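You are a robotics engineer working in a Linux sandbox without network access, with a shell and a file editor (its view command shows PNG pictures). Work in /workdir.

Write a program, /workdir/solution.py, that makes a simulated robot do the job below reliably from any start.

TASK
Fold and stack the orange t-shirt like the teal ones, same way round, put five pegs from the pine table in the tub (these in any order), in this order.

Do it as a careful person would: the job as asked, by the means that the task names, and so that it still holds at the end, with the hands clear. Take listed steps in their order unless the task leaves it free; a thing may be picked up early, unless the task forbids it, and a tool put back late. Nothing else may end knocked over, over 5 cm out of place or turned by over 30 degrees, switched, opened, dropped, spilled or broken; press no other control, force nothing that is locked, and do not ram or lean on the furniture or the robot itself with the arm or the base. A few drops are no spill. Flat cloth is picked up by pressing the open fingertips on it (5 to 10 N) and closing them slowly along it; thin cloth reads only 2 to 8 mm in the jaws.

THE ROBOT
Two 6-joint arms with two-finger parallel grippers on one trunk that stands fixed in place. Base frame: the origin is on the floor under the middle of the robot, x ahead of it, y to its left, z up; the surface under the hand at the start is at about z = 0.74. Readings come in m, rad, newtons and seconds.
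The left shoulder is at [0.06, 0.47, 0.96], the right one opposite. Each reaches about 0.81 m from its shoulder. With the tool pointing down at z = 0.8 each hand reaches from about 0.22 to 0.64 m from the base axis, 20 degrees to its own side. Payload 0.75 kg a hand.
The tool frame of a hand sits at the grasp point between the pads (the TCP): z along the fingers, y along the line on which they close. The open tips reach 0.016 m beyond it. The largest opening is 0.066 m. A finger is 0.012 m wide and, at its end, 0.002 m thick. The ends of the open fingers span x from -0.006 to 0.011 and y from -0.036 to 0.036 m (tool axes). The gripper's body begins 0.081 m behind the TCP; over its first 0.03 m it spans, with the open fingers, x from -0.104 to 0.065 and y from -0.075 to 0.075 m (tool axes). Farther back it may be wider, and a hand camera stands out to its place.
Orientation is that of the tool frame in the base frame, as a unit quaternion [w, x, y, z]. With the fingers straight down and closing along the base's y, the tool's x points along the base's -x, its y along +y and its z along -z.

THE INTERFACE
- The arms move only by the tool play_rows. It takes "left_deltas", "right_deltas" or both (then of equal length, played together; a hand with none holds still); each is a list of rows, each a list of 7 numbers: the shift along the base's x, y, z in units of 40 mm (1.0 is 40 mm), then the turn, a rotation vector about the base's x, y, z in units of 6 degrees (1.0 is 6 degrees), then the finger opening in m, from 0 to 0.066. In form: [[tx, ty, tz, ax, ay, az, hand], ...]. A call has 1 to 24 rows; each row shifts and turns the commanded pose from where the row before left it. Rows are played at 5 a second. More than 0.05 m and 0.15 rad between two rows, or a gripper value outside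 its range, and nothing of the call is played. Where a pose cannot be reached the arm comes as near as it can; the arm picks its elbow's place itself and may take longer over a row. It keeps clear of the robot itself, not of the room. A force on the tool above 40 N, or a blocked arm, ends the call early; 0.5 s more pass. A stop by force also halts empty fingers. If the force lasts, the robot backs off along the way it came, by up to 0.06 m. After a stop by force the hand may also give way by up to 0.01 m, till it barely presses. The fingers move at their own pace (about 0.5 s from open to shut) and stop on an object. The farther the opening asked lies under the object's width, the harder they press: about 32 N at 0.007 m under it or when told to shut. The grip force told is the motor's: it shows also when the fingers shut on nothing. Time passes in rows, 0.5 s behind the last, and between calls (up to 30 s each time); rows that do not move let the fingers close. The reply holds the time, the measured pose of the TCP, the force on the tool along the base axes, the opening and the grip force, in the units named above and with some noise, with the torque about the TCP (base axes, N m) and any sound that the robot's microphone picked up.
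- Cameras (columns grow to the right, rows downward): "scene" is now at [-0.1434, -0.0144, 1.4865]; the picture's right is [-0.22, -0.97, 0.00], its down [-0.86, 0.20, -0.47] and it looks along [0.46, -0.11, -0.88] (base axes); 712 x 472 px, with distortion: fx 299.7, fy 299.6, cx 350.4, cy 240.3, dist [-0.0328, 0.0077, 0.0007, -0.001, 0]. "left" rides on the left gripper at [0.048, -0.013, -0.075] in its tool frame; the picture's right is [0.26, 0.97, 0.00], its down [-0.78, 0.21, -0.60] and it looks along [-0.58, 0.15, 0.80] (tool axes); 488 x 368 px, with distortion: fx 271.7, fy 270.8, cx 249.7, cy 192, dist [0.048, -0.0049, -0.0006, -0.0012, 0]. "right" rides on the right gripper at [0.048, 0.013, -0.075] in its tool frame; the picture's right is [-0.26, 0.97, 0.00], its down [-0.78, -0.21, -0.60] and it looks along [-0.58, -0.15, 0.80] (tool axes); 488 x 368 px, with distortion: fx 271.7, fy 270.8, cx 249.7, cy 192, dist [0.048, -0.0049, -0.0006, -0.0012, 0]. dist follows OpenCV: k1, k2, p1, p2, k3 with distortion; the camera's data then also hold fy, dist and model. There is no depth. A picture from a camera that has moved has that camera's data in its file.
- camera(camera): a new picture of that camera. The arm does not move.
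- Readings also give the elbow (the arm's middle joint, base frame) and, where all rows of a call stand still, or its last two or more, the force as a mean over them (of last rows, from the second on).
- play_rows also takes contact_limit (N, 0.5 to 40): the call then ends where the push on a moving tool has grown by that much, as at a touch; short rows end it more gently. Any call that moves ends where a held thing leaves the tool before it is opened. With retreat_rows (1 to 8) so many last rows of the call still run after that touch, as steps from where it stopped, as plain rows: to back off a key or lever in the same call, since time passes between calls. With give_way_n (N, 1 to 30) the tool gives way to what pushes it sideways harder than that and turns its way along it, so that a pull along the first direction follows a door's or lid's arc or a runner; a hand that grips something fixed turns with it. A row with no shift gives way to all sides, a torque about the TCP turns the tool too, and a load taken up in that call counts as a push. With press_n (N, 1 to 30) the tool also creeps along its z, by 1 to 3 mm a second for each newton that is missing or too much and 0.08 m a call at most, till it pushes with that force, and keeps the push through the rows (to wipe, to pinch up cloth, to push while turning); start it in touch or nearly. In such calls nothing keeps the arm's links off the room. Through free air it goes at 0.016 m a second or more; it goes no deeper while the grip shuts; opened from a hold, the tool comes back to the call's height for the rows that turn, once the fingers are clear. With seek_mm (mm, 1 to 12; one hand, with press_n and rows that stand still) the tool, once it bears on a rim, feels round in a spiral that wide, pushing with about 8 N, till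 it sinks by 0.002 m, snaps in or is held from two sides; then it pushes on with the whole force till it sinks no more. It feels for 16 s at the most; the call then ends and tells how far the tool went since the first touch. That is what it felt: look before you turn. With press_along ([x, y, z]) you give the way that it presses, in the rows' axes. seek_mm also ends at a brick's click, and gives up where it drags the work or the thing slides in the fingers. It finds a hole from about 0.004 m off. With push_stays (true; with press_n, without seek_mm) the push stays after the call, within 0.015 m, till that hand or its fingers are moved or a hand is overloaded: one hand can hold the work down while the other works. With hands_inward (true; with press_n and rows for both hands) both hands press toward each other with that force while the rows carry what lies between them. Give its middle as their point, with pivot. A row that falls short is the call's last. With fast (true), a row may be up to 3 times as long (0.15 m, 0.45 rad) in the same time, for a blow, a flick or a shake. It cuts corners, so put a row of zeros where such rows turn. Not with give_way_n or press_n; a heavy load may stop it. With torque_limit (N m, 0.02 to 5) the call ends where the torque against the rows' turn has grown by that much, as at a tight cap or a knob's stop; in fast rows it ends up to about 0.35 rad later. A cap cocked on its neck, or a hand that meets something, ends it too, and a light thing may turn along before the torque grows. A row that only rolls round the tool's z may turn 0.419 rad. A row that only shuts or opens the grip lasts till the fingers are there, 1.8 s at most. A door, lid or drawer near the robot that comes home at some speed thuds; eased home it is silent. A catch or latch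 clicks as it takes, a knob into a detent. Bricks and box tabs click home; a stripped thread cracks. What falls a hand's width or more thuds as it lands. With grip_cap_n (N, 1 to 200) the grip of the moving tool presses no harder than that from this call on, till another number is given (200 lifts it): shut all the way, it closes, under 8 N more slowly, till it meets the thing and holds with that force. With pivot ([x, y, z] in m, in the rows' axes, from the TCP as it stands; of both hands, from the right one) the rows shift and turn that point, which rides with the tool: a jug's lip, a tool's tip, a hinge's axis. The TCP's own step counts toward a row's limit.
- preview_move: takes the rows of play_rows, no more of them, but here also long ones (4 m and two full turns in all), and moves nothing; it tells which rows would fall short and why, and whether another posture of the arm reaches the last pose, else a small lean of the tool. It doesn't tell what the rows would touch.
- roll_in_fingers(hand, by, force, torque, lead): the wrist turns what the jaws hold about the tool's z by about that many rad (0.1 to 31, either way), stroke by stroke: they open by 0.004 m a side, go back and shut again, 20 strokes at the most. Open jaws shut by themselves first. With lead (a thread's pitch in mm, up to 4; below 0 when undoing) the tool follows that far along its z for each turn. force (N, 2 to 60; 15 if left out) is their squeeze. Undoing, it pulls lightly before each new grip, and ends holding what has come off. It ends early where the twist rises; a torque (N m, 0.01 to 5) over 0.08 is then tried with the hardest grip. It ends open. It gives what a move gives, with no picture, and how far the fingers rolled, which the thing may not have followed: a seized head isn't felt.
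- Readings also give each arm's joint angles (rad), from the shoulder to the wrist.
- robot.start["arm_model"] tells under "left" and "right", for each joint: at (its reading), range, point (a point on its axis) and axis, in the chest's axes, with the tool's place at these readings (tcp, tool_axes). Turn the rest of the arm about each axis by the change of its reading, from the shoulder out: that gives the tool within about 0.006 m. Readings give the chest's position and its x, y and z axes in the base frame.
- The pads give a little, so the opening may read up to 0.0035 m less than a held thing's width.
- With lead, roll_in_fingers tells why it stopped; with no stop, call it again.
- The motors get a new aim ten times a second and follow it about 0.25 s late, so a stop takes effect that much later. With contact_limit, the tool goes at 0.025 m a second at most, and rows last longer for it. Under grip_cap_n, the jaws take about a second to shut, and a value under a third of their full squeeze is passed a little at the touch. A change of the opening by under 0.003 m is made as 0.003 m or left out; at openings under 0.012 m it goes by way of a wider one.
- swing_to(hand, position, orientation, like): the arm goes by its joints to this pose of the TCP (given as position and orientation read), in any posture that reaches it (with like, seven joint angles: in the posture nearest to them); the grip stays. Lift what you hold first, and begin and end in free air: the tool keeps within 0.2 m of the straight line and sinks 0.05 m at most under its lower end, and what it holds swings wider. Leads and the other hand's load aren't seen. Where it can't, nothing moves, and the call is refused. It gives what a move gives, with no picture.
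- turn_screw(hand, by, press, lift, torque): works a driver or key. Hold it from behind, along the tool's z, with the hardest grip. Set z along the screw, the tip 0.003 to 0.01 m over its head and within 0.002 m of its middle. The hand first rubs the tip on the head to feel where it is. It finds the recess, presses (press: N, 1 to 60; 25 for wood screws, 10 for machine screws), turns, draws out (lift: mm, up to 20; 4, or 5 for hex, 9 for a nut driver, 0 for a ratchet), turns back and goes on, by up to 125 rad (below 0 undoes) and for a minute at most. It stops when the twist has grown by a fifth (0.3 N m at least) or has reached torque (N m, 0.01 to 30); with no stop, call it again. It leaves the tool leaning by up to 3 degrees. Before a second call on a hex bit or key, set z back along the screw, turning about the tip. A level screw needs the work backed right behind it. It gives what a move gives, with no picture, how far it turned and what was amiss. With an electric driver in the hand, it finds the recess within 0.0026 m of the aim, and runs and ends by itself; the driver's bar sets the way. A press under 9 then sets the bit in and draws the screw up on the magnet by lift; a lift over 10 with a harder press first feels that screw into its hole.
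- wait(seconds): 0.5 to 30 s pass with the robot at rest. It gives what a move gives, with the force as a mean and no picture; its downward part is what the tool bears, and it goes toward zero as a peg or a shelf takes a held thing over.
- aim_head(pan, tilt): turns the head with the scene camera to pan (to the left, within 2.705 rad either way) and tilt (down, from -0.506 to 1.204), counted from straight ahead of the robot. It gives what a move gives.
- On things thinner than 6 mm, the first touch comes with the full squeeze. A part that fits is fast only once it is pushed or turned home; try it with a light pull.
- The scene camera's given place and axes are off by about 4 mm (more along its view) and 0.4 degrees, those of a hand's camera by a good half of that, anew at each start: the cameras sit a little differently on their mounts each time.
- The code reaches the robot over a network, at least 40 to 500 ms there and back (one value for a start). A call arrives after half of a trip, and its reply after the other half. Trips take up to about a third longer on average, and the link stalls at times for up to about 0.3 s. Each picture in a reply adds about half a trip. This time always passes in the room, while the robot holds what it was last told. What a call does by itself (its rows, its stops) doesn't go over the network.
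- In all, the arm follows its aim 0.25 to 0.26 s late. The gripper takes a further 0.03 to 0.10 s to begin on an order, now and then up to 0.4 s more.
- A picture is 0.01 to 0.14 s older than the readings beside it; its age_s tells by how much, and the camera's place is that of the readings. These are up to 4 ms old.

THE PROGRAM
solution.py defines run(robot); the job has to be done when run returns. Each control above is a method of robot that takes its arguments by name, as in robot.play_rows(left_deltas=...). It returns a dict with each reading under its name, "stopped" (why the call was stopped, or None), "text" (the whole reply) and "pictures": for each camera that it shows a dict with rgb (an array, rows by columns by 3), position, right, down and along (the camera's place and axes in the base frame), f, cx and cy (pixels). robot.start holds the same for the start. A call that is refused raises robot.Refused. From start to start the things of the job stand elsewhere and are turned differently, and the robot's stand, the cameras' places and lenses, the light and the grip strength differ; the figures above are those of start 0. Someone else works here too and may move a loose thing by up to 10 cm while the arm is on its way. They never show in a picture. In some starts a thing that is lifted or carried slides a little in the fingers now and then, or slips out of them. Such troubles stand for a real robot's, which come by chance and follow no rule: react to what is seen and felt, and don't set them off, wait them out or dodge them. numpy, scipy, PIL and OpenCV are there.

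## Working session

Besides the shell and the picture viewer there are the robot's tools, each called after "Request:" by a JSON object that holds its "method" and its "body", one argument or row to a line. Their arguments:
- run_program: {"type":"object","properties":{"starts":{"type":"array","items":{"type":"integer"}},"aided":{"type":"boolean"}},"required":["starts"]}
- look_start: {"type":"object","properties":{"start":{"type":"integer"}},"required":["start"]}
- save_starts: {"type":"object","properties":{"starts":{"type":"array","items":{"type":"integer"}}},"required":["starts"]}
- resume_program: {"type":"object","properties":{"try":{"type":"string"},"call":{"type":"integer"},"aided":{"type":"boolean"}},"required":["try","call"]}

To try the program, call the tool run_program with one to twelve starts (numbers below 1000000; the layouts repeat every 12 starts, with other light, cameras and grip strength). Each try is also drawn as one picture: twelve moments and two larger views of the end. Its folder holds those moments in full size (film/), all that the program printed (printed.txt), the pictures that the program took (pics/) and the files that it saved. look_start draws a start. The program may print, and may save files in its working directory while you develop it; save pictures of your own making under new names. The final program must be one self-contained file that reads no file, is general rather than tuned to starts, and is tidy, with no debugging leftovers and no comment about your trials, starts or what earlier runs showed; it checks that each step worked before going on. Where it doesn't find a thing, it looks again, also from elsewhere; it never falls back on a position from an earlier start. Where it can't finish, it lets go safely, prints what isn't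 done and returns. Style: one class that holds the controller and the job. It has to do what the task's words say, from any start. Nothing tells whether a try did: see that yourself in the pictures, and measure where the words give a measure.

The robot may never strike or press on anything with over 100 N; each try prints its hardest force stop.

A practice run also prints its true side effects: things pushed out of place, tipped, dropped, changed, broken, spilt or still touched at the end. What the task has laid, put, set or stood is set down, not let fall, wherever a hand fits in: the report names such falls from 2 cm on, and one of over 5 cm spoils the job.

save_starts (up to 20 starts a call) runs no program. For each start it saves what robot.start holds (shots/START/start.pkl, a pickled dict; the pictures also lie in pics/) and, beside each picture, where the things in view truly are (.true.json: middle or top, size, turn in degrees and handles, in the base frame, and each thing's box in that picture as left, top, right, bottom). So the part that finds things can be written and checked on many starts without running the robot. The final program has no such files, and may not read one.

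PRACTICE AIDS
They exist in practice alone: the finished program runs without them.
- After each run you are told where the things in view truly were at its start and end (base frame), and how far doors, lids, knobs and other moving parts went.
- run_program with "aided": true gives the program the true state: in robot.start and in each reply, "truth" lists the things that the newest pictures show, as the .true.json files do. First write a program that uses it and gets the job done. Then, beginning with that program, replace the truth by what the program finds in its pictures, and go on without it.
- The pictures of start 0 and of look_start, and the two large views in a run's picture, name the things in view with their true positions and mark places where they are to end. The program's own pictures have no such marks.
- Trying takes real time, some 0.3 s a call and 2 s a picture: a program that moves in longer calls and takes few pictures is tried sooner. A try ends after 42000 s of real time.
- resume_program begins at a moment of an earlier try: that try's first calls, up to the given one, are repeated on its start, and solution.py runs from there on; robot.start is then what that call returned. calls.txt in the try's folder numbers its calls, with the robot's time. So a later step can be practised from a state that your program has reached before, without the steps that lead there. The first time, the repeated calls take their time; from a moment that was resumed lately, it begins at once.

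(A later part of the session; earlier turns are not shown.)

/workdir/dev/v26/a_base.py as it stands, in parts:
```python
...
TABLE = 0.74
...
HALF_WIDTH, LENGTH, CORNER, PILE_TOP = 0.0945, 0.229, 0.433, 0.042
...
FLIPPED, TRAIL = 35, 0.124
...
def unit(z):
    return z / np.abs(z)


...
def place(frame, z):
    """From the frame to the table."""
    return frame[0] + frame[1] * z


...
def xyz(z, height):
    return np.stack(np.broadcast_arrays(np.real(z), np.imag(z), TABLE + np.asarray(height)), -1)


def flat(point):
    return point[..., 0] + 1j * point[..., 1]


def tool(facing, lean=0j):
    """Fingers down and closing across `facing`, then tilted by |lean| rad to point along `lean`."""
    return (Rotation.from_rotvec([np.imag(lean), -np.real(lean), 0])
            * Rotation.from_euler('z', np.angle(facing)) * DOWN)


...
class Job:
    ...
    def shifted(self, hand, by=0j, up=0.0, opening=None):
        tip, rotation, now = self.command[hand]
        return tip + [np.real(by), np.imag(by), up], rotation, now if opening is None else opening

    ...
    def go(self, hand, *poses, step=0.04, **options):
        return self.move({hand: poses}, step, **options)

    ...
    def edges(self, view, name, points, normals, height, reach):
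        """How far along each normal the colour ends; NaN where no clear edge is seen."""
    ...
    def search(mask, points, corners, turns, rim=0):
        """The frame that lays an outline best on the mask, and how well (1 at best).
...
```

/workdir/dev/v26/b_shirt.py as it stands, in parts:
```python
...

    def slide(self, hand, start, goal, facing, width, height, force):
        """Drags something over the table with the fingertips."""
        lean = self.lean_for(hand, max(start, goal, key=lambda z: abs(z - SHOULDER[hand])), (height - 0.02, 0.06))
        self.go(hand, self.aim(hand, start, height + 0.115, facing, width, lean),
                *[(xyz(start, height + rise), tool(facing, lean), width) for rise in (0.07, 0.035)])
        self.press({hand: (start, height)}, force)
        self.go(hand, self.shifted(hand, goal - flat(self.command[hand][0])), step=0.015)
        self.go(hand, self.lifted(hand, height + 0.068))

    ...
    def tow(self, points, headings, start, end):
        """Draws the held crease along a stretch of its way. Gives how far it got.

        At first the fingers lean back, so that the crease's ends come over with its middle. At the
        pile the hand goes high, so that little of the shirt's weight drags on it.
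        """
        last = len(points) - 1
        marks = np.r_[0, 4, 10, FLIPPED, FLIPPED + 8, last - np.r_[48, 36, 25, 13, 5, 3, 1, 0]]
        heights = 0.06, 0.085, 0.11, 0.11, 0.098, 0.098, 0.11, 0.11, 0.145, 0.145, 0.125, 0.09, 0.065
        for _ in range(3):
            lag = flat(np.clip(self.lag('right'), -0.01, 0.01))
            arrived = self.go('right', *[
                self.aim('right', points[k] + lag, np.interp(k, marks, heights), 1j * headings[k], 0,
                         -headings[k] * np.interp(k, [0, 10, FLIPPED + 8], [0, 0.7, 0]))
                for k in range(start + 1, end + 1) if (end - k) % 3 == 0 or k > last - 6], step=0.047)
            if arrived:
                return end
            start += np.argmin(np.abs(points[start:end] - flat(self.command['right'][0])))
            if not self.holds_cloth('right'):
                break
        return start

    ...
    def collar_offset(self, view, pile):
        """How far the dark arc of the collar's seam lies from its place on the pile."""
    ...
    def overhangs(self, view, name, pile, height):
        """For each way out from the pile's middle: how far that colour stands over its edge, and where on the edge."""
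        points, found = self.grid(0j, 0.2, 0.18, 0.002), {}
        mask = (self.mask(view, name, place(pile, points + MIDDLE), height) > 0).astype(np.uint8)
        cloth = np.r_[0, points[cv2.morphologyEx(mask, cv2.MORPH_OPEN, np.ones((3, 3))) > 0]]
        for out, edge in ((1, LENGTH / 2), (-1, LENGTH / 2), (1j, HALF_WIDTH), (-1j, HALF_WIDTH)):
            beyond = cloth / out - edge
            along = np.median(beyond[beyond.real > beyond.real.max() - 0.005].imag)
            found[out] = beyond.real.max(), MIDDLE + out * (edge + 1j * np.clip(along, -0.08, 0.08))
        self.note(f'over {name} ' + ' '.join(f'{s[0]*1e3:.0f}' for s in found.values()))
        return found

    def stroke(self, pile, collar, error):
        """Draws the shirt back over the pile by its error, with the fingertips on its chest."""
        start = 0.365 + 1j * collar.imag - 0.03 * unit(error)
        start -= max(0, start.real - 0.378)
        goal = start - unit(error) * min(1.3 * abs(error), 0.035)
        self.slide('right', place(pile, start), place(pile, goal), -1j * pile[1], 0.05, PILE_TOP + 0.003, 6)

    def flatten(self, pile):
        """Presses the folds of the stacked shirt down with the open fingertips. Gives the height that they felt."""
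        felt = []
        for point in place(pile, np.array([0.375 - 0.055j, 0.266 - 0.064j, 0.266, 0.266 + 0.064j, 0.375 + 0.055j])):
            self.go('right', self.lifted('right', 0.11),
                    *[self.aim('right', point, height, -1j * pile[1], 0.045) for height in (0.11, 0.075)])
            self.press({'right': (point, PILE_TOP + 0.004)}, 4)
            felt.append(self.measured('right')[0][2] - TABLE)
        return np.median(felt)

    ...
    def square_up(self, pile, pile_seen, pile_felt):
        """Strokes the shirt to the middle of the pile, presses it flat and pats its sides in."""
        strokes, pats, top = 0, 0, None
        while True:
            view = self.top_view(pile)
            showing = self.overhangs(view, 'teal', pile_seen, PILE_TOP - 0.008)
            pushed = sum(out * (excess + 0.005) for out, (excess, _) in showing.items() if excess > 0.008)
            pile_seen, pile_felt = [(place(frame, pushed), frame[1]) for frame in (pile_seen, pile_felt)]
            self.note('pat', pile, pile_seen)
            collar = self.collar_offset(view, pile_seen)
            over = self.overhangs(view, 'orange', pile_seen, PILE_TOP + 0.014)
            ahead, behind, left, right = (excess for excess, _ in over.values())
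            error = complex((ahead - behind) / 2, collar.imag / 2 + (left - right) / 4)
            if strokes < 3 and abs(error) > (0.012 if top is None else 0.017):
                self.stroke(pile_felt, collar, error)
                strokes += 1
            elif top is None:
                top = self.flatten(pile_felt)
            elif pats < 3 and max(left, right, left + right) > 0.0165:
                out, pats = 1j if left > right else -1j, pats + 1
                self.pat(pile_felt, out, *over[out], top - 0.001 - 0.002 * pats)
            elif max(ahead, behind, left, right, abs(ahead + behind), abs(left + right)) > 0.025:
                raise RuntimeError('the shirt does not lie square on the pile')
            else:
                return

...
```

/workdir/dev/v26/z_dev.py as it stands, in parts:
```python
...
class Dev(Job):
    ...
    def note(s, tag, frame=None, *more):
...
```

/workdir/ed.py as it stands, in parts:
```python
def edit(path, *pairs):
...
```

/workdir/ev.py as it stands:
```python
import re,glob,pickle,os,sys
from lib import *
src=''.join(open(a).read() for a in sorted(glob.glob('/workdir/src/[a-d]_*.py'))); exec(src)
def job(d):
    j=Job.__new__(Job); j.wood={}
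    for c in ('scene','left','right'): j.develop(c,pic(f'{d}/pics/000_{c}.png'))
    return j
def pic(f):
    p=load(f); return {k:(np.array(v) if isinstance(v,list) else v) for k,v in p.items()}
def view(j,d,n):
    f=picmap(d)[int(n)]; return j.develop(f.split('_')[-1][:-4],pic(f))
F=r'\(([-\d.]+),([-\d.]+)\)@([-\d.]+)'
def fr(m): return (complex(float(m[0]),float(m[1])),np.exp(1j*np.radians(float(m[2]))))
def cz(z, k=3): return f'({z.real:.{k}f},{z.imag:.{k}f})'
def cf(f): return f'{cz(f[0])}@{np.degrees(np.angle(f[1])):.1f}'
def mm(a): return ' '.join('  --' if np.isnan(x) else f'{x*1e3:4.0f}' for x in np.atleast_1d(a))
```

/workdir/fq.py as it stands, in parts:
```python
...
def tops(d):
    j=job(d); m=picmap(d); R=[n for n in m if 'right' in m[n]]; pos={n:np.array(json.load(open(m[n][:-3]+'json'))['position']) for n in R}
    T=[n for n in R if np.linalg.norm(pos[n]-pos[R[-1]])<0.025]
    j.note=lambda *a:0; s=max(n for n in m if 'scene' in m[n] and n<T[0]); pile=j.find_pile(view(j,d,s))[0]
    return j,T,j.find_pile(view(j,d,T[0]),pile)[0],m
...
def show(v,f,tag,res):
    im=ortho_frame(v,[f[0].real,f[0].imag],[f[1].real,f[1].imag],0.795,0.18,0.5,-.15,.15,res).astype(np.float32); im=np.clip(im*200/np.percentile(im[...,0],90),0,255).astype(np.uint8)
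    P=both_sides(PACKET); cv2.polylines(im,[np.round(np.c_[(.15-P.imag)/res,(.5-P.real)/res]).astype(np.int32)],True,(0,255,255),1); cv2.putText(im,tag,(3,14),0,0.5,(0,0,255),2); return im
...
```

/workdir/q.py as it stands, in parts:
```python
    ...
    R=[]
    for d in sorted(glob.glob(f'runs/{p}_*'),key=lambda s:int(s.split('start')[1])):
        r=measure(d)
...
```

View /tmp/a.png

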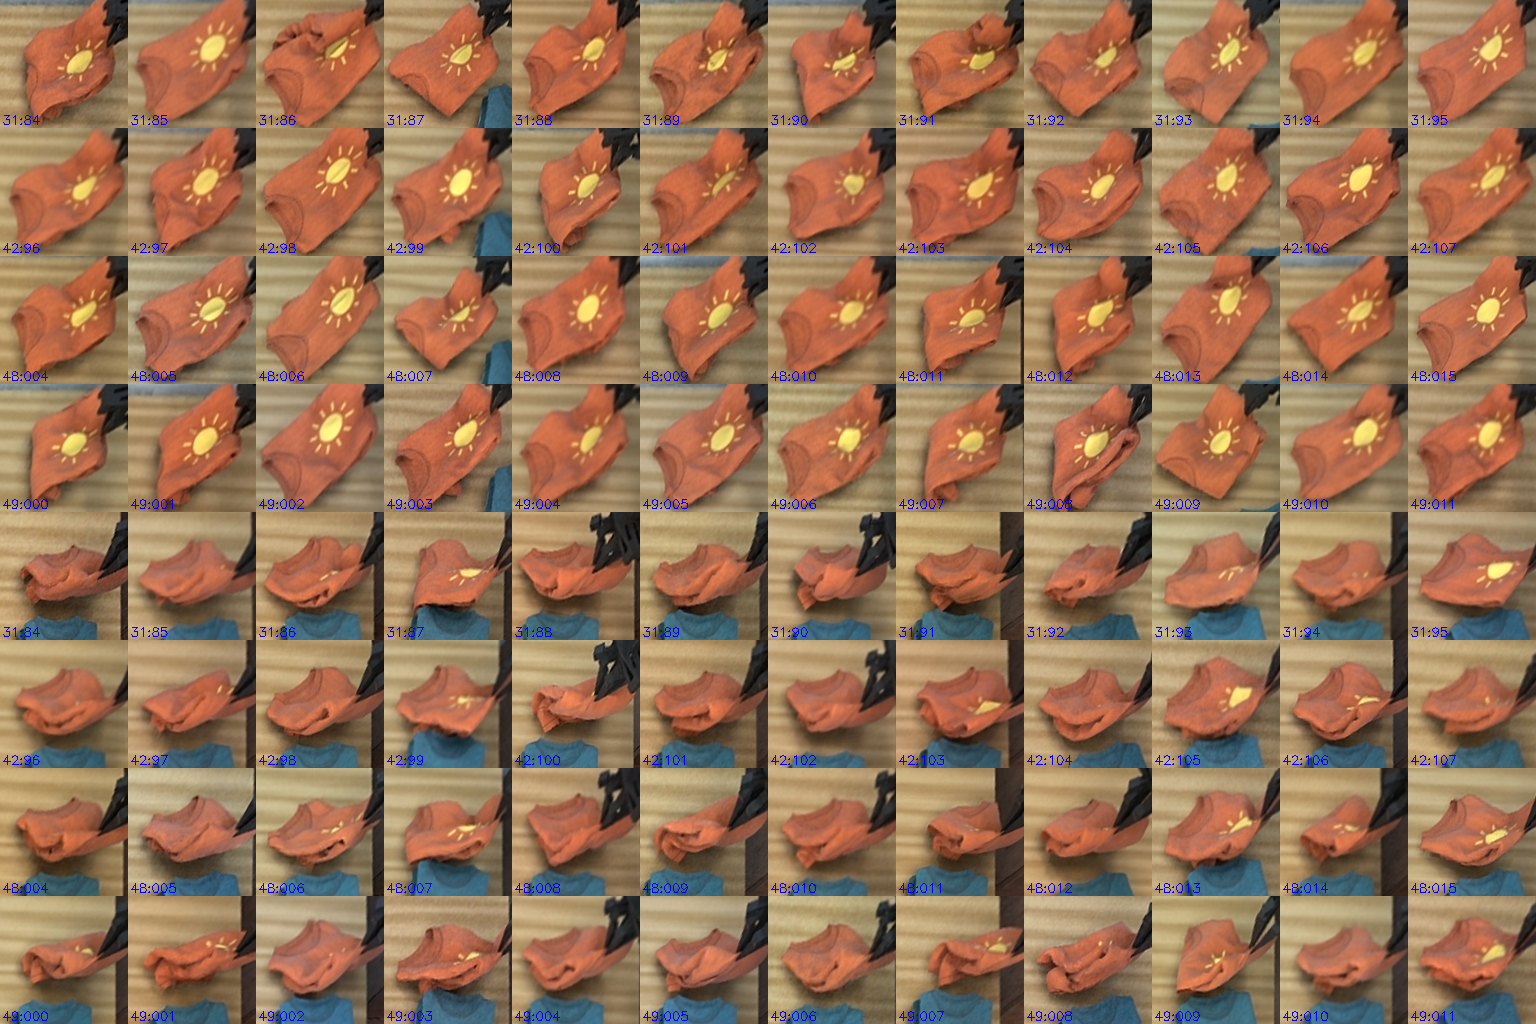

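```bash
cd /workdir && ls src; for f in src/v1[0-9].py src/v2[0-3].py; do echo "== $f"; cat $f | cut -c1-330; done; grep -n "heights = \|'flip\|hflip\|V.get\|V\[" dev/v1[679]/b_shirt.py dev/v2[13]/b_shirt.py dev/b_shirt_[HSv]*.py | grep -i "height\|flip\|tow\|lean" | cut -c1-230 | head -30
```

```text
a_base.py
b_shirt.py
c_pegs.py
v12.py
v13.py
v14.py
v15.py
v16.py
v17.py
v18.py
v19.py
v20.py
v21.py
v22.py
v23.py
v24.py
v25.py
vr.py
z_dev.py
== src/v12.py
D = np.radians
BASE = {'w': 0.036, 'in': 0.003, **dict(anchor=1, line=0.099, du=0.018, hf=0.55, end=(0.016, 0.026), lean=D(35), ro=0.012, sweep=0.055, sdir=0.3,
        how=0.26, diag=D(38), diag1=D(45), hw=0.045, hL=0.035, hanchor=1, slack=0.0, collar=0.47, hx=0.19, ue=0.405,
        tu=0, tL=0.035, tw=0.05, scoop=D(8), tanchor=1, rad=0.15, el=D(35), path='brush')}
STARTS = [0, 1, 2, 3, 4, 5, 7, 8, 9, 10, 11, 12]
def variant(n):
    k = STARTS.index(n); V = {}
    V.update([{}, dict(anchor=0), dict(end=(0.016, 0.034)), dict(lean=D(48), end=(0.018, 0.026))][k % 4])
    V.update({0: dict(how=0.26), 1: dict(how='two'), 7: dict(how='two'), 8: dict(how='pre'), 12: dict(how=0.29), 11: dict(how='pre')}.get(n, {}))
    V.update([{}, dict(hanchor=0)][k // 6])
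    V.update([dict(path='brush'), dict(path='low'), dict(path='land')][k % 3])
    V.update([dict(tanchor=1), dict(tanchor=0, scoop=D(3))][k // 3 % 2])
    return V
== src/v13.py
D = np.radians
BASE = {'w': 0.036, 'in': 0.003, **dict(at=(0.8, 0.65), line=(0.088, 0.1), du=0.004, hf=0.6, end=(0.038, 0.032), lean=D(35), ro=0.012, sweep=0.045, sdir=0.3,
        diag=D(45), hw=0.036, hin=0.007-0.007j, hlean=D(15), taut=0.0, yaw=D(70), collar=0.48, hx=0.19, ue=0.39, lr=0.66,
        tu=0.003, tL=0.04, tw=0.055, scoop=D(8), tanchor=1, rad=0.145, el=D(35), path='brush')}
STARTS = [0, 1, 2, 3, 4, 5, 7, 8, 9, 10, 11, 6]
def variant(n):
    k = STARTS.index(n); V = {}
    V.update([{}, dict(diag=D(15), hin=0.004-0.008j, yaw=D(30)), dict(yaw=0, hw=0.042), dict(diag=D(25), hin=0.004-0.008j, yaw=D(60), taut=0.006)][k % 4])
    V.update([dict(path='brush'), dict(path='low'), dict(path='land')][k % 3])
    V.update([{}, dict(tL=0.05, tw=0.064)][k // 6])
    return V
== src/v14.py
D = np.radians
T0, T1, T2, T3 = (0.0, 0.05, 0.035, 0), (0.61, 0.066, 0.045, 0), (0.3, 0.06, 0.042, 0), (0.12, 0.06, 0.045, 1)
BASE = {'w': 0.04, 'in': 0.003, **dict(at=0.5, anchor=1, line=0.1, du=0.016, hf=0.55, end=(0.018, 0.032), lean=0.61, ro=0.012, sweep=0.055, sdir=0.3,
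        hw=0.05, hL=0.035, hu=0.012, hanchor=0, slack=0.0, collar=0.49, hx=0.2, ue=0.408, x0=0.245, comp=1, bias=0.003, cap={},
        tu=-0.005, tries=[T0, T1], el=0.61, flip='W', cL=0.035, cw=0.05, run=0.27, entry=0.12, bulge=0.6, uh=0.13)}
STARTS = [0, 1, 2, 3, 4, 5, 6, 7, 8, 9, 10, 11]
def variant(n):
    k = STARTS.index(n); V = {}
    if k % 2: V.update(cap=dict(grip_cap_n=30))
    if k % 4 >= 2: V.update(anchor=0, w=0.042, line=0.098, end=(0.016, 0.026))
    V.update({0: dict(flip='U'), 7: dict(flip='U', uh=0.17), 10: dict(flip='U', uh=0.11), 5: dict(flip='U', uh=0.15),
              1: dict(tries=[T0, T1]), 2: dict(tries=[T1, T0]), 3: dict(tries=[T2, T1]), 4: dict(tries=[T3, T1]),
              6: dict(tries=[T0, T1]), 8: dict(tries=[T1, T0]), 9: dict(tries=[T2, T1]), 11: dict(tries=[T3, T1])}[n])
    return V
== src/v15.py
BASE = {'w': 0.04, 'in': 0.003, **dict(at=0.5, anchor=1, line=0.098, du=0.016, H=(0.05, 0.05), bow=(0, 0), end=(0.02, 0.032), lean=0.61, ro=0.012, sweep=0.055, sdir=0.3,
        cap={}, sl={}, only='shirt', stop='sides')}
def variant(n):
    k = [0, 1, 2, 3, 4, 5, 6, 7, 8, 9, 10, 11].index(n); V = {}
    H = [0.035, 0.05, 0.065]
    V.update(H=(H[k % 3], H[(k + 1) % 3]), bow=([0, -0.025][k // 3 % 2], [-0.025, 0][k // 3 % 2]))
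    if k >= 6: V.update(w=0.032)
    return V
== src/v16.py
BASE = {'w': 0.036, 'in': 0.0, **dict(line=0.096, du=0.016, H=(0.055, 0.06), bow=(0, -0.012), end=(0.02, 0.028), lean=0.61, ro=0.012, sweep=0.05, sdir=0.3,
        regrip='bb', hw=0.05, hL=0.035, hu=0.012, collar=0.49, hx=0.2, top=0.228, tl=0.84, ue=0.39, x0=0.245, comp=1,
        cL=0.035, cw=0.05, run=0.35, R=0.11, straight=0.16, uh=(0.1, 0.07, 0.105), eu=0.02, eh=0.066, el=0.5)}
def variant(n):
    k = n % 12; V = {}
    if k % 2: V.update(regrip='cb')
    if k % 4 >= 2: V.update(ro=0.008)
    V.update(uh=[(0.1, 0.09, 0.11), (0.085, 0.06, 0.1), (0.1, 0.06, 0.09)][k % 3])
    if k >= 6: V.update(el=0.0, eh=0.06)
    return V
== src/v17.py
BASE = {'w': 0.036, 'in': 0.0, **dict(line=0.098, du=0.016, H=(0.055, 0.06), bow=(0, -0.012), end=(0.027, 0.028), lean=0.61, ro=0.012, sweep=0.04, sdir=0.3,
        hw=0.05, hL=0.035, hu=0.012, collar=0.49, hx=0.2, top=0.228, tl=0.84, ue=0.365, x0=0.243, comp=1, hs=0,
        run=0.35, R=0.11, trail=0.1, straight=0.16, uh=(0.11, 0.095, 0.11), eu=0.005, eh=0.062, back=0.0, th=0)}
def variant(n):
    k = (n or 0) % 12; V = {}
    if k % 2: V.update(hs=0.04)
    if k % 4 >= 2: V.update(back=0.02, th=-0.004)
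    return V
== src/v18.py
BASE = {'w': 0.036, 'in': 0.0, **dict(line=(0.095, 0.101), du=0.016, H=(0.055, 0.06), bow=(0, -0.012), end=(0.027, 0.028), lean=0.61, ro=0.012, sweep=0.04, sdir=0.3,
        hw=0.05, hL=0.035, hu=0.012, collar=0.49, hx=0.2, top=0.228, tl=0.84, ue=0.355, x0=0.243, comp=1, hs=0, hv=-0.004,
        run=0.35, R=0.11, trail=0.135, straight=0.16, uh=(0.11, 0.095, 0.11), eu=0.005, eh=0.065, back=0.0, th=0.004, peak=0.15)}
def variant(n):
    k = (n or 0) % 12; V = dict(peak=(0.13, 0.15, 0.17)[k % 3])
    if k % 4 < 2: V.update(hs=0.04)
    return V
== src/v19.py
BASE = {'w': 0.036, 'in': 0.0, **dict(line=(0.095, 0.101), du=0.016, H=(0.055, 0.06), bow=(0, -0.012), end=(0.027, 0.028), lean=0.61, ro=0.012, sweep=0.04, sdir=0.3,
        hw=0.05, hL=0.035, hu=0.012, collar=0.49, hx=0.2, top=0.228, tl=0.84, ue=0.355, x0=0.243, comp=1, hs=0.04, hv=-0.004,
        run=0.35, R=0.11, trail=0.124, straight=0.16, uh=(0.095, 0.11), eu=0.005, eh=0.065, back=0.0, th=0.004, peak=0.135,
        fd=(0, 0.04, 0.1, 0.2, 0.35), fh=(0.06, 0.085, 0.11, 0.11, 0.11), ft=(0,) * 5, fl=(0, -0.3, -0.7, -0.5, -0.2), reach=0.67, snaps=(), late=(0.38, 0.31, 0.24, 0.17, 0.06))}
def variant(n):
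    k = (n or 0) % 12; V = dict(only='shirt')
    if k % 2: V.update(R=0.08, straight=0.22, reach=0.68)
    if k % 4 >= 2: V.update(uh=(0.08, 0.1), hs=0)
    return V
== src/v20.py
BASE = {'w': 0.036, 'in': 0.0, **dict(line=(0.095, 0.1), du=0.016, H=(0.055, 0.06), bow=(0, -0.012), end=(0.027, 0.028), lean=0.61, ro=0.012, sweep=0.04, sdir=0.3,
        hw=0.05, hL=0.035, hu=0.012, collar=0.49, hx=0.2, top=0.228, tl=0.84, ue=0.35, x0=0.243, comp=1, hs=0.04, hv=-0.004,
        R=0.08, trail=0.124, straight=0.22, reach=0.68, uh=0.098, eu=0.005, th=0.004, a0=0.18, K=(1.0, 1.5))}
def variant(n):
    k = (n or 0) % 12; V = dict(only='shirt')
    if k % 2: V.update(hs=0)
    return V
== src/v21.py
BASE = {'w': 0.036, 'in': 0.0, **dict(line=(0.095, 0.1), du=0.016, H=(0.055, 0.06), bow=(0, -0.012), end=(0.027, 0.028), lean=0.61, ro=0.012, sweep=0.04, sdir=0.3,
        hw=0.05, hL=0.035, hu=0.012, collar=0.49, hx=0.2, top=0.228, tl=0.84, ue=0.35, x0=0.243, comp=1, hs=0, hv=0.003,
        R=0.08, trail=0.124, straight=0.22, reach=0.68, uh=0.098, eu=0.005, th=0.004, a0=0.18, K=(1.0, 1.5))}
def variant(n):
    k = (n or 0) % 12; V = dict()
    if k % 2: V.update(hv=0.009)
    return V
== src/v22.py
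BASE = {'w': 0.036, 'in': 0.0, **dict(line=(0.091, 0.096), du=0.016, H=(0.055, 0.06), bow=(0, -0.012), end=(0.027, 0.028), lean=0.61, ro=0.012, sweep=0.04, sdir=0.3,
        hw=0.05, hL=0.035, hu=0.012, collar=0.49, hx=0.2, top=0.228, tl=0.84, ue=0.35, x0=0.243, comp=1, hs=0, hv=0.0,
        R=0.08, trail=0.124, straight=0.22, reach=0.68, uh=0.098, eu=0.007, th=0.004, a0=0.2, K=(1.0, 1.5))}
def variant(n):
    k = (n or 0) % 12; V = dict()
    if k % 2: V.update(du=0.027, line=(0.089, 0.094))
    return V
== src/v23.py
BASE = {'w': 0.036, 'in': 0.0, **dict(line=(0.093, 0.098), du=0.025, H=(0.055, 0.06), bow=(-0.011, -0.014), end=(0.027, 0.028), lean=0.61, ro=0.012, sweep=0.04, sdir=0.3,
        hw=0.05, hL=0.035, hu=0.012, collar=0.49, hx=0.2, top=0.228, tl=0.84, ue=0.35, x0=0.243, comp=1, hs=0, hv=0.004,
        R=0.08, trail=0.124, straight=0.22, reach=0.68, uh=0.098, eu=0.007, th=0.004, a0=0.19, K=(1.0, 1.5), pg=-0.005, pw=0.05, ph=0.046, pn=2)}
def variant(n):
    return {}
dev/v16/b_shirt.py:111:        return dict(point=point, height=0.002, facing=facing, width=V['w'], anchor=inward, heights=(0.003, 0.003),
dev/v16/b_shirt.py:145:                                 grip['lean'] * (1 - f) - over * V['lean'] * f))
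dev/v16/b_shirt.py:153:        self.go('right', self.aim('right', goal + sweep, height + 0.002, facing, V['ro'], -over * V['lean']), step=0.02)
dev/v16/b_shirt.py:154:        self.go('right', self.aim('right', goal + 1.2 * sweep, height + 0.045, facing, 0.02, -over * V['lean']), step=0.025)
dev/v16/b_shirt.py:196:        return dict(point=point, height=0.002 + V['hw'] / 2 * np.sin(abs(lean)), facing=frame[1], width=V['hw'], anchor=0j, lean=lean,
dev/v16/b_shirt.py:270:            grip = dict(point=point, height=0.004, facing=1j * frame[1], width=V['cw'], anchor=0j, heights=(0.008, 0.025),
dev/v16/b_shirt.py:279:        total, (flip, turn, climb), run = gone[-1], V['uh'], V['run']
dev/v16/b_shirt.py:280:        lean = min(V['el'], (abs(points[-1] - SHOULDER['right']) - 0.15) / WRIST_TO_TIP)
dev/v16/b_shirt.py:285:                               [0.025, 0.055, 0.075, flip, flip, turn, turn, climb, climb, V['eh']])
dev/v17/b_shirt.py:119:        return dict(point=point, height=0.002, facing=facing, width=V['w'], anchor=inward, heights=(0.003, 0.003),
dev/v17/b_shirt.py:153:                                 grip['lean'] * (1 - f) - over * V['lean'] * f))
dev/v17/b_shirt.py:161:        self.go('right', self.aim('right', goal + sweep, height + 0.002, facing, V['ro'], -over * V['lean']), step=0.02)
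dev/v17/b_shirt.py:162:        self.go('right', *[self.aim('right', goal + sweep + over * on, height + rise, facing, width, -over * V['lean'])
dev/v17/b_shirt.py:205:        return dict(point=point, height=0.002 + V['hw'] / 2 * np.sin(abs(lean)), facing=frame[1], width=V['hw'], anchor=0j, lean=lean,
dev/v17/b_shirt.py:281:        heights = (base + 0.008, base + 0.025)
dev/v17/b_shirt.py:297:        (flip, turn, climb), run, total = self.V['uh'], self.V['run'], gone[-1]
dev/v17/b_shirt.py:298:        heights = ([0, 0.04, 0.1, run, run + 0.08, total - 0.48, total - 0.36, total - 0.12, total],
dev/v17/b_shirt.py:299:                   [0.06, 0.085, flip, flip, turn, turn, climb, climb, self.V['eh']])
dev/v19/b_shirt.py:119:        return dict(point=point, height=0.002, facing=facing, width=V['w'], anchor=inward, heights=(0.003, 0.003),
dev/v19/b_shirt.py:153:                                 grip['lean'] * (1 - f) - over * V['lean'] * f))
dev/v19/b_shirt.py:161:        self.go('right', self.aim('right', goal + sweep, height + 0.002, facing, V['ro'], -over * V['lean']), step=0.02)
dev/v19/b_shirt.py:162:        self.go('right', *[self.aim('right', goal + sweep + over * on, height + rise, facing, width, -over * V['lean'])
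dev/v19/b_shirt.py:205:        return dict(point=point, height=0.002 + V['hw'] / 2 * np.sin(abs(lean)), facing=frame[1], width=V['hw'], anchor=0j, lean=lean,
dev/v19/b_shirt.py:281:        heights = (base + 0.008, base + 0.025)
dev/v19/b_shirt.py:301:        heights = [*V['fh'], turn, turn, climb, climb, peak, peak, low + 0.7 * rise, low + 0.41 * rise, low]
dev/v19/b_shirt.py:306:            twist, lean = (np.interp(d, [*V['fd'], run + 0.08], [*V[k], 0]) for k in ('ft', 'fl'))
dev/v21/b_shirt.py:119:        return dict(point=point, height=0.002, facing=facing, width=V['w'], anchor=inward, heights=(0.003, 0.003),
dev/v21/b_shirt.py:153:                                 grip['lean'] * (1 - f) - over * V['lean'] * f))
dev/v21/b_shirt.py:161:        self.go('right', self.aim('right', goal + sweep, height + 0.002, facing, V['ro'], -over * V['lean']), step=0.02)
dev/v21/b_shirt.py:162:        self.go('right', *[self.aim('right', goal + sweep + over * on, height + rise, facing, width, -over * V['lean'])
```

```bash
cd /workdir && nproc; for d in runs/042_start96 runs/042_start107 runs/043* runs/041* runs/040*; do echo $d; grep -o 't=[0-9]*/[0-9]*' $d/log.txt | sed -n '1p;$p' | tr '\n' ' '; grep -m1 '^tow' $d/log.txt | cut -c1-40; done; cat src/vr.py; grep -A60 'SNAP packet' runs/042_start100/log.txt | cut -c1-170 | tail -42
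```

```text
2
runs/042_start96
t=3/2 t=310/2108 tow       #91 t=139/1462 r tip=[0.63,-0.
runs/042_start107
t=3/2 t=374/2246 tow       #97 t=157/1603 r tip=[0.614,-0
runs/043_start103
t=227/1 t=268/68 runs/041_start89
t=168/2 t=200/198 runs/040_start86
t=194/2 t=223/157 BASE = {}
def variant(n):
    return {}
def variant(n): return dict(only='patting', pats=((0.033-0.611j, -7.8), (0.037-0.602j, -4.3), -0.001+0.016j, 0.048))
   SHIRT carry own (0.585,0.178,0.015) (0.578,0.298,0.012) (0.539,0.231,0.008) (0.531,0.288,0.030) neck (0.563,0.243,0.002) top 0.118 mid (0.570,0.250,0.045)
   TEAL (0.335,-0.001,0.031) hand (0.625,0.252,0.100)
tow       #100 t=159/1567 r tip=[0.679,-0.404,0.092] lag=[4,2,6] L=14 F=[-22,-2,-2] o=3.1 g=28 
   SNAP carry 101
   SHIRT carry own (0.607,0.037,0.012) (0.714,0.095,0.011) (0.636,0.097,0.008) (0.689,0.115,0.034) neck (0.659,0.091,0.002) top 0.111 mid (0.663,0.067,0.043)
   TEAL (0.335,-0.001,0.031) hand (0.678,0.006,0.092)
   FIND #101 scene teal (-0.000,-0.375)@-3.0 mid (0.337,-0.393) [-6.0, -9.0] 0.90 0.79
tow       #102 t=162/1627 r tip=[0.543,-0.463,0.105] lag=[6,1,5] L=1 F=[20,0,-3] o=3.1 g=28 
   SNAP carry 103
   SHIRT carry own (0.537,0.008,0.011) (0.630,-0.060,0.011) (0.602,0.011,0.009) (0.641,-0.029,0.031) neck (0.607,-0.012,0.002) top 0.121 mid (0.587,-0.024,0.047)
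   TEAL (0.335,-0.001,0.031) hand (0.545,-0.059,0.105)
   NOTE #103 trailing -8.3 length 0.125 n 754
   NOTE #103 steer 0.007
tow       #104 t=164/1668 r tip=[0.465,-0.432,0.112] lag=[6,-2,1] L=1 F=[17,1,-3] o=3.1 g=27 
   SNAP carry 105
   SHIRT carry own (0.493,0.024,0.011) (0.531,-0.084,0.011) (0.549,-0.009,0.010) (0.559,-0.064,0.031) neck (0.541,-0.031,0.002) top 0.126 mid (0.519,-0.030,0.049)
   TEAL (0.335,-0.001,0.031) hand (0.466,-0.032,0.112)
   NOTE #105 trailing -9.8 length 0.131 n 750
   NOTE #105 steer -0.005
tow       #106 t=168/1730 r tip=[0.242,-0.384,0.073] lag=[7,2,-8] L=1 F=[2,0,7] o=3.1 g=28 
let_go    #107 t=169/1758 r tip=[0.242,-0.385,0.072] lag=[7,2,-7] L=1 F=[1,0,1] o=35.0 g=0 
let_go    #108 t=171/1765 r tip=[0.249,-0.382,0.138] lag=[0,0,-13] L=2 F=[1,-1,-10] o=35.0 g=0 
park      #109 t=174/1767 r tip=[0.259,-0.482,0.295] lag=[1,2,-15] L=2 F=[-2,1,-9] o=66.1 g=0 
watch     #110 t=176/1768 r tip=[0.344,-0.392,0.327] lag=[-3,-1,-9] L=28 F=[-13,-2,-8] o=66.1 g=0 
   SNAP pat 111 (0.004,-0.360)@-2.1
   SHIRT pat own (0.420,0.082,0.047) (0.419,-0.064,0.048) (0.376,0.012,0.047) (0.367,-0.046,0.060) neck (0.433,-0.008,0.044) top 0.084 mid (0.329,-0.004,0.057)
   TEAL (0.335,-0.001,0.031) hand (0.343,0.001,0.327)
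   NOTE #111 collar 0.001-0.012j 0.0189
   NOTE #111 over -8 -1 2 9
flatten   #112 t=179/1773 r tip=[0.355,-0.449,0.083] lag=[7,3,-8] L=1 F=[1,1,7] o=45.1 g=0 
press     #113 t=181/1798 r tip=[0.358,-0.447,0.05] lag=[7,3,-11] L=1 F=[0,-4,22] o=45.1 g=1 
flatten   #114 t=183/1827 r tip=[0.244,-0.445,0.082] lag=[9,-4,-7] L=1 F=[1,1,7] o=45.1 g=0 
press     #115 t=185/1841 r tip=[0.247,-0.452,0.05] lag=[8,1,-10] L=1 F=[2,3,12] o=44.8 g=0 
flatten   #116 t=186/1859 r tip=[0.25,-0.388,0.086] lag=[6,3,-11] L=1 F=[1,-2,6] o=45.1 g=0 
press     #117 t=188/1872 r tip=[0.251,-0.387,0.046] lag=[6,3,-11] L=1 F=[-2,0,23] o=44.2 g=0 
flatten   #118 t=190/1893 r tip=[0.254,-0.323,0.085] lag=[5,1,-10] L=1 F=[2,2,7] o=45.1 g=0 
press     #119 t=191/1912 r tip=[0.255,-0.325,0.048] lag=[5,4,-12] L=1 F=[1,2,19] o=44.5 g=0 
flatten   #120 t=193/1934 r tip=[0.364,-0.344,0.079] lag=[4,8,-4] L=1 F=[3,2,6] o=45.1 g=0 
press     #121 t=195/1960 r tip=[0.363,-0.338,0.05] lag=[5,5,-8] L=1 F=[3,-1,17] o=44.8 g=0 
park      #122 t=198/1985 r tip=[0.262,-0.481,0.293] lag=[-2,1,-13] L=1 F=[4,1,-8] o=66.1 g=0 
watch     #123 t=200/1986 r tip=[0.342,-0.394,0.326] lag=[-1,0,-8] L=28 F=[-13,-2,-8] o=66.1 g=0 
   SNAP pat 124 (0.004,-0.360)@-2.1
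```

```bash
cd /workdir && cat > sk.py <<'E'
# sk.py prefixes : what each stroke on the pile did (truth)
import re,glob,sys,numpy as np
P3=lambda l:[np.array(eval(x)) for x in re.findall(r'\([-\d.]+,[-\d.]+,[-\d.]+\)',l)]
c=lambda p:complex(p[0],p[1]); s=lambda z:f'{z.real*1e3:4.0f},{z.imag*1e3:4.0f}'
for p in sys.argv[1:]:
  for d in sorted(glob.glob(f'runs/{p}_start*'),key=lambda s:int(s.split('start')[1])):
    prev=None; tips=[]; fr=None
    for l in open(d+'/log.txt'):
        m=re.search(r'SNAP pat \d+ \(([-\d.]+),([-\d.]+)\)@([-\d.]+)',l)
        if m: fr=(complex(float(m[1]),float(m[2])),np.exp(1j*np.radians(float(m[3]))))
        m=re.match(r'(\w+) +#\d+ t=\S+ r tip=(\S+) lag=(\S+).*F=(\S+)',l)
        if m and prev is not None: tips.append((m[1],np.array(eval(m[2])),np.array(eval(m[3]))/1e3,m[4]))
        if 'SHIRT pat' in l:
            q=[c(x) for x in P3(l)]
            k=[i for i,t in enumerate(tips) if t[0]=='slide']
            if prev is not None and len(k)>=3:
                a,b=tips[k[1]-1],tips[k[1]]; D=np.array(q)-np.array(prev)
                print(p,d.split('start')[1],'at',s((c(a[1])-fr[0])/fr[1]),'cmd',s(c(b[1]+b[2]-a[1]-a[2])/fr[1]),'hand',s(c(b[1]-a[1])/fr[1]),'| neck',s(prev[4]-.435),'by',s(D[4]),'| mid',s(D[5]),'| hem',s(D[0]),s(D[1]),a[3])
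            prev=q; tips=[]
E
python3 sk.py 030 031 042 044 045 046 047
```

```text
042 98 at  388,  25 cmd    3, -18 hand    8, -17 | neck   -6,  26 by    6, -18 | mid    6, -12 | hem    5,  -5    5, -15 [11,0,20]
042 99 at  365, -20 cmd   -2, -17 hand    0,  -8 | neck   16,  16 by    5, -15 | mid    1,  -9 | hem    1, -10   -1, -15 [2,-2,17]
042 104 at  349,  16 cmd   -4,  19 hand    0,  15 | neck   20, -26 by    0,   9 | mid    1,  10 | hem   -1,  10   -1,   4 [-3,0,22]
044 64 at  332, -52 cmd  -23,  29 hand  -19,  28 | neck   94, -61 by   -1,  -1 | mid   -3,   5 | hem    0,   2   -2,   0 [-6,-1,29]
044 64 at  321, -13 cmd  -37,  10 hand  -32,  11 | neck   93, -62 by  -18,   3 | mid  -19,   5 | hem   -8,   5  -19,   3 [-1,2,18]
044 64 at  321,  -9 cmd  -20,  -2 hand  -15,  -1 | neck   75, -59 by    0,   0 | mid   -1,   0 | hem    0,   1   -2,   0 [-2,1,24]
044 67 at  323,  -8 cmd  -36,  -7 hand  -30,  -6 | neck -201,   6 by  -16,  -6 | mid  -16,  -3 | hem   -6,   1   -2,   1 [-2,0,17]
044 67 at  324,  -7 cmd  -34,  -8 hand  -30,  -8 | neck -217,  -0 by  -14,  -5 | mid  -13,  -4 | hem   -7,   2   -6,   2 [0,-1,12]
044 67 at  326,  -8 cmd  -35, -11 hand  -29, -11 | neck -231,  -5 by  -12, -10 | mid  -12,  -4 | hem   -7,   2   -8,   2 [0,-1,16]
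044 69 at  325,  23 cmd  -19,  -7 hand  -14,  -8 | neck   35,   4 by   -8,  -5 | mid   -4,  -5 | hem   -3,  -2   -3,  -2 [-2,1,19]
044 71 at  332,  -6 cmd  -37,   6 hand  -35,   5 | neck  160,  16 by   -1,   0 | mid   -3,   0 | hem    0,   0    0,   0 [1,-2,12]
044 71 at  331,  -6 cmd  -37,   6 hand  -32,   7 | neck  159,  16 by   -1,   0 | mid   -2,  -1 | hem   -1,   0    0,   0 [4,-2,9]
044 71 at  334,  -4 cmd  -38,   6 hand  -35,   5 | neck  158,  16 by    0,   0 | mid   -1,   0 | hem    0,   0   -1,  -1 [3,-2,8]
045 60 at  366, -11 cmd   13,  28 hand   14,  23 | neck    8, -44 by   14,  20 | mid   11,  15 | hem   10,  20    8,   2 [-2,-2,15]
045 61 at  361,  32 cmd  -14,  29 hand   -9,  26 | neck   30, -32 by   -9,  19 | mid   -6,  19 | hem   -9,  16   -6,  19 [-5,1,20]
045 64 at  342,  -4 cmd   -8,  17 hand   -2,  13 | neck   20,  -8 by    0,   5 | mid    0,   2 | hem    1,   0    0,   0 [-6,-1,28]
045 67 at  321, -44 cmd  -36,  12 hand  -32,  12 | neck -191,   6 by   -4,   4 | mid   -5,   1 | hem    0,  -1   -1,   1 [-1,0,16]
045 67 at  322, -46 cmd  -36,  12 hand  -31,  12 | neck -195,  10 by  -22,  11 | mid  -20,   6 | hem   -1,   1   -2,   0 [-2,-1,13]
045 69 at  325,  17 cmd  -29,  -3 hand  -24,  -5 | neck    4, -11 by  -24,  -5 | mid  -16,  -2 | hem  -17,  -1  -12,  -1 [-2,0,22]
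045 69 at  350,  42 cmd   -6, -33 hand   -4, -33 | neck  -20, -16 by    5, -15 | mid    1, -15 | hem    5,   4   -1, -17 [-1,3,21]
045 69 at  349,   2 cmd   -8,  35 hand   -4,  32 | neck  -15, -31 by   -4,  33 | mid   -2,  25 | hem   -1,  26   -3,  20 [-4,-2,20]
045 70 at  371,  18 cmd    6,  33 hand    9,  22 | neck    3, -34 by    7,  16 | mid    4,   8 | hem    4,  18    1,   0 [-5,5,21]
045 70 at  371,  33 cmd    2,  17 hand    3,  10 | neck   10, -18 by    1,   2 | mid    1,   2 | hem    2,   2    0,   0 [-2,2,20]
046 61 at  383,  22 cmd   12, -16 hand   15, -17 | neck    5,  14 by   10, -11 | mid   10,  -9 | hem    6,   0   11, -14 [2,-2,17]
046 62 at  386,  27 cmd    6, -23 hand   11, -21 | neck    0,  26 by    8, -24 | mid    7, -17 | hem    6,   0    5, -19 [2,1,24]
046 63 at  359,  14 cmd   -4,  18 hand    1,   7 | neck   -2, -12 by    0,   4 | mid    1,   2 | hem    0,   2    0,   0 [-4,1,17]
047 60 at  364, -10 cmd   11,  30 hand   11,  23 | neck    0, -41 by    5,  25 | mid   11,  19 | hem   11,  25    2,   7 [-7,0,22]
047 62 at  377,  63 cmd   -4, -35 hand   -1, -32 | neck   -5,  67 by   -1, -24 | mid    1,  -9 | hem   -1,  -2   -2,  -3 [2,3,27]
047 62 at  368,  21 cmd   -7, -15 hand   -3, -15 | neck   -6,  43 by    2, -11 | mid   -1,  -6 | hem    0,  -1   -2,  -5 [-2,-1,21]
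047 65 at  353,  -0 cmd   -0, -22 hand    4, -18 | neck    1,  31 by   -1, -12 | mid    1,  -8 | hem    2,  -6    0,  -7 [-2,2,21]
047 68 at  350, -20 cmd   -5,  36 hand   -2,  34 | neck  -34, -57 by    1,  33 | mid   -2,  22 | hem   -3,  22    2,  28 [-3,-2,18]
047 69 at  350,  46 cmd   -5, -33 hand   -2, -33 | neck    5,  51 by    2, -41 | mid    1, -13 | hem    0,   0   -3,  -8 [-7,1,23]
047 69 at  343,  28 cmd   -9, -20 hand   -7, -20 | neck   12,  24 by   -6, -25 | mid   -4, -13 | hem    0,  -1   -5, -14 [-1,1,20]
047 69 at  346,  46 cmd   -8, -28 hand   -6, -29 | neck    9,   3 by   -3, -15 | mid   -1,  -9 | hem    0,   0   -2,  -5 [-3,2,23]
```

```bash
cd /workdir && cat > al.py <<'E'
# al.py prefixes : side edges of the stacked shirt at its two ends
from fq import *
R=[]
for p in sys.argv[1:]:
  for d in sorted(glob.glob(f'runs/{p}_*')):
    j,T,f,m=tops(d); out=[]
    for n in (T[1],T[-1]):
        v=view(j,d,n); r=[]
        for u in (0.265,0.39):
            g=[np.nanmedian(np.r_[j.edges(v,'orange',place(f,u+np.linspace(-.025,.025,11)+1j*s*HALF_WIDTH),np.full(11,1j*s*f[1]),PILE_TOP+0.014,0.045)]) for s in (1,-1)]
            r+=[*g,(g[0]-g[1])/2]
        r.append(j.collar_offset(v,f).imag); out.append(r)
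    R.append(sum(out,[])); print(d[-6:],mm(out[0][:3]),'|',mm(out[0][3:]),' || ',mm(out[1][:3]),'|',mm(out[1][3:]))
for fn in (np.nanmedian,np.nanstd): r=fn(R,axis=0); print('      ',mm(r[:3]),'|',mm(r[3:7]),' || ',mm(r[7:10]),'|',mm(r[10:]))
print('  crease l r mid | shoulders l r mid collar')
E
python3 al.py 048 049 2>/dev/null
```

```text
500004  -15  -10   -3 |  -13   12  -13  -13  ||   -15  -11   -2 |   -9   11  -10  -11
500005   -5   -7    1 |   12   -2    7    9  ||    -7   -5   -1 |   13   -2    7   11
500006   -9  -14    2 |    9  -13   11   47  ||   -30    3  -17 |  -10    5   -7   17
500007   -2  -24   11 |    5  -23   14   23  ||   -13   -6   -4 |   -3   -7    2   13
500008  -17  -10   -3 |   -6   -4   -1    3  ||   -17  -13   -2 |    1   -7    4   11
500009  -16   -6   -5 |    3    7   -2   -5  ||   -16   -6   -5 |    4    5   -1   -3
500010  -13   -6   -3 |   15  -13   14   17  ||   -22    3  -12 |   -5    6   -5   -5
500011  -14  -11   -1 |  -14    4   -9  -15  ||   -13  -11   -1 |  -11    3   -7  -11
500012   -8   -6   -1 |   -2   15   -9  -13  ||    -8   -4   -2 |    1   15   -7   -9
500013   -9   -1   -4 |   -3    7   -5   -1  ||   -10   -2   -4 |    1    7   -3    3
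500014  -17   -2   -8 |  -17   13  -15    9  ||   -18   -1   -9 |  -13    3   -8   13
500015   -9  -13    2 |   -5   -0   -3    1  ||    -9  -13    2 |   -7    1   -4    1
600000   -6   -6    0 |   -5    6   -6   -7  ||    -5   -7    1 |   -5    5   -5   -5
600001   -5  -12    4 |   12   -7   10    7  ||    -7  -12    2 |   13   -6   10    7
600002   -7    5   -6 |   18   -8   13   17  ||    -7    3   -5 |   19   -8   14   19
600003   -3  -12    5 |   15  -20   17   21  ||   -14   -5   -4 |    1   -5    3    7
600004  -11   -5   -3 |   --   -8   --    9  ||   -13   -6   -3 |   -4   -9    3   11
600005   -4   -5    0 |   11    2    5    5  ||    -6   -4   -1 |   11    2    4    3
600006  -17   -9   -4 |   -1   -6    3    3  ||   -15  -10   -2 |    2  -10    6    7
600007  -15  -14   -0 |  -19   10  -14  -15  ||    -6  -18    6 |    5   -8    6   15
600008    2  -13    8 |    1    3   -1   -5  ||    -7    1   -4 |    5    2    2    9
600009   -3   -7    2 |    7   -4    6   19  ||   -10   -1   -4 |    7    1    3   13
600010   -1  -16    7 |    8  -21   14   21  ||   -17   -4   -7 |   -1   -6    3   11
600011  -13  -13    0 |  -12    3   -8  -11  ||   -13  -13   -0 |  -11    3   -7   -7
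         -9   -9    0 |    1   -1   -1    4  ||   -13   -6   -3 |    1    1    2    7
          6    6    4 |   11   11   10   15  ||     6    6    5 |    8    7    6    9
  crease l r mid | shoulders l r mid collar
```

```bash
cd /workdir && sed -n '/def overhangs/,/def shirt/p' src/b_shirt.py | grep -n note; python3 - <<'E'
from ed import edit
edit('src/b_shirt.py',
'''    def slide(self, hand, start, goal, facing, width, height, force):
        """Drags something over the table with the fingertips."""''',
'''    def slide(self, hand, start, goal, facing, width, height, force, turn=0.0):
        """Drags something over the table with the fingertips, turning them by that angle on the way."""''',
'''        self.go(hand, self.shifted(hand, goal - flat(self.command[hand][0])), step=0.015)
''',
'''        pressed = self.command[hand][0][2] - TABLE
        self.go(hand, (xyz(goal, pressed), tool(facing * np.exp(1j * turn), lean), width), step=0.015)
''',
'''        marks = np.r_[0, 4, 10, FLIPPED, FLIPPED + 8, last - np.r_[48, 36, 25, 13, 5, 3, 1, 0]]
        heights = 0.06, 0.085, 0.11, 0.11, 0.098, 0.098, 0.11, 0.11, 0.145, 0.145, 0.125, 0.09, 0.065
''',
'''        marks = np.r_[0, 4, 10, FLIPPED + np.r_[-13, -3, 2, 11], last - np.r_[48, 36, 25, 13, 5, 3, 1, 0]]
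        P = self.V['peak']
        heights = 0.06, 0.085, 0.11, 0.11, P, P, 0.098, 0.098, 0.11, 0.11, 0.145, 0.145, 0.125, 0.09, 0.065
''',
'''        cloth = np.r_[0, points[cv2.morphologyEx(mask, cv2.MORPH_OPEN, np.ones((3, 3))) > 0]]
''',
'''        count, labels = cv2.connectedComponents(cv2.morphologyEx(mask, cv2.MORPH_OPEN, np.ones((3, 3))))
        cloth = max((points[labels == k] for k in range(1, count)), key=len, default=np.zeros(1))
''',
('    def stroke(self','    def flatten'),
'''    def middle_line(self, view, pile, at, otherwise):
        """How far to the left of the pile's middle the shirt's lies at that place along it, if both sides show."""
        along, gaps = at + np.linspace(-0.025, 0.025, 11), []
        for out in (1j, -1j):
            found = self.edges(view, 'orange', place(pile, along + out * HALF_WIDTH), np.full(11, out * pile[1]),
                               PILE_TOP + 0.014, 0.045)
            gaps.append(found[np.isfinite(found)])
        return (np.median(gaps[0]) - np.median(gaps[1])) / 2 if min(map(len, gaps)) >= 3 else otherwise

    def stroke(self, pile, waist, chest):
        """Draws and turns the shirt back over the pile by the errors of its two ends, pressing on the worse one."""
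        at, error = (0.365, chest) if abs(chest) + 0.003 > abs(waist) else (0.285, waist)
        start = at + 1j * error.imag - 0.03 * unit(error)
        start += np.clip(start.real, 0.275, 0.378) - start.real
        goal = start - unit(error) * min(1.2 * abs(error), 0.035)
        self.note(f'stroke {waist * 1e3:.0f} {chest * 1e3:.0f}')
        self.slide('right', place(pile, start), place(pile, goal), -1j * pile[1], 0.05, PILE_TOP + 0.003, 6,
                   np.clip(self.V['twist'] * (waist - chest).imag, -0.3, 0.3))

''',
('''            error = complex((ahead - behind) / 2''','''                strokes += 1'''),
'''            waist = complex((ahead - behind) / 2, self.middle_line(view, pile_seen, 0.265, 0))
            chest = complex(waist.real, 0.3 * collar + 0.6 * self.middle_line(view, pile_seen, 0.39, collar))
            self.note(f'ends {waist * 1e3:.0f} {chest * 1e3:.0f}')
            if strokes < 3 and max(abs(waist), abs(chest)) > (0.009 if top is None else 0.014):
                self.stroke(pile_felt, waist, chest)
''',
'''            collar = self.collar_offset(view, pile_seen)
''','''            collar = self.collar_offset(view, pile_seen).imag
''')
E
cat > src/v27.py <<'E'
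BASE = dict(peak=0.17, twist=12, only='shirt')
def variant(n):
    return dict(peak=(0.15, 0.17, 0.19)[(n - 108) // 12 % 3])
E
cat dry.py | head -60
```

```text
10:        self.note(f'over {name} ' + ' '.join(f'{s[0]*1e3:.0f}' for s in found.values()))
49:            self.note('pat', pile, pile_seen)
# dry run against a fake robot: catches code errors and row-limit / reach problems
import sys,pickle,numpy as np,os
from scipy.spatial.transform import Rotation as Rot
src=open('solution.py').read(); os.chdir('/tmp')
class Fake:
    class Refused(Exception): pass
    def __init__(s,n): s.start=pickle.load(open(f'/workdir/shots/{n}/start.pkl','rb')); s.r=dict(s.start); s.rows=0
    def play_rows(s,**k):
        s.r=dict(s.r); s.trace=hash((s.__dict__.get('trace',0),tuple(np.round(np.concatenate([np.ravel(v) for v in k.values()]),6))))
        for h in ('left','right'):
            rows=k.get(h+'_deltas')
            if rows is None: continue
            assert 1<=len(rows)<=24; s.rows+=len(rows)
            p=np.array(s.r[h+'_position']); q=s.r[h+'_orientation']; R=Rot.from_quat([*q[1:],q[0]])
            for r in rows:
                d=np.array(r[:3])*0.04; a=np.array(r[3:6])*np.radians(6); assert np.linalg.norm(d)<=0.05 and np.linalg.norm(a)<=0.15 and 0<=r[6]<=0.066,r
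                p=p+d; R=Rot.from_rotvec(a)*R
                w=p-R.apply([0,0,0.1997])-[0.06,0.47*(1 if h=='left' else -1),0.96]; n=np.linalg.norm(w)
                if n>0.6 or np.arccos(w[2]/n)-np.arccos((0.3059**2+n*n-0.2999**2)/(2*0.3059*n))>1.415: print('   reach',h,p.round(3),n.round(3),sys._getframe(4).f_code.co_name,sys._getframe(5).f_code.co_name)
            q=R.as_quat(); s.r.update({h+'_position':p.tolist(),h+'_orientation':[q[3],*q[:3]],h+'_opening':max(r[6],s.thick),h+'_contact_force':[0,0,14]})
        return s.r
    thick=0.012
    def preview_move(s,**k): return dict(text='every row is in reach')
    def camera(s,camera): return s.start
    def __getattr__(s,n): return lambda **k: s.r
for n in map(int,sys.argv[1].split(',')):
    g={}; exec(src,g); f=Fake(n)
    g['Job'].peek=lambda *a,**k: 0.002+0j
    J=g['Job']; sg=J.stray_grip; cnt=[0]
    def stray(self,*a):
        cnt[0]+=1; return sg(self,*a) if cnt[0]==1 else None
    J.stray_grip=stray; J.find_packet=lambda self,view,near,base=0: (near,np.zeros(2))
    fp=J.find_pile; J.find_pile=lambda self,view,near=None: (near,np.zeros(2)) if near else fp(self,view) or ((0.1-0.55j,1),np.zeros(2))
    fs=J.find_shirt; J.find_shirt=lambda self,view,folded: fs(self,view,set())
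    J.collar_offset=lambda *a: 0.03j; J.overhangs=lambda *a: {o:(0.02*(a[2]=='orange'),0.3375+0.1*o) for o in (1,-1,1j,-1j)}; J.find_tub=lambda self,view: (0.74+0.27j,np.exp(0.1j))
    g['run'](f); print(n,'rows',f.rows,f.trace)
```

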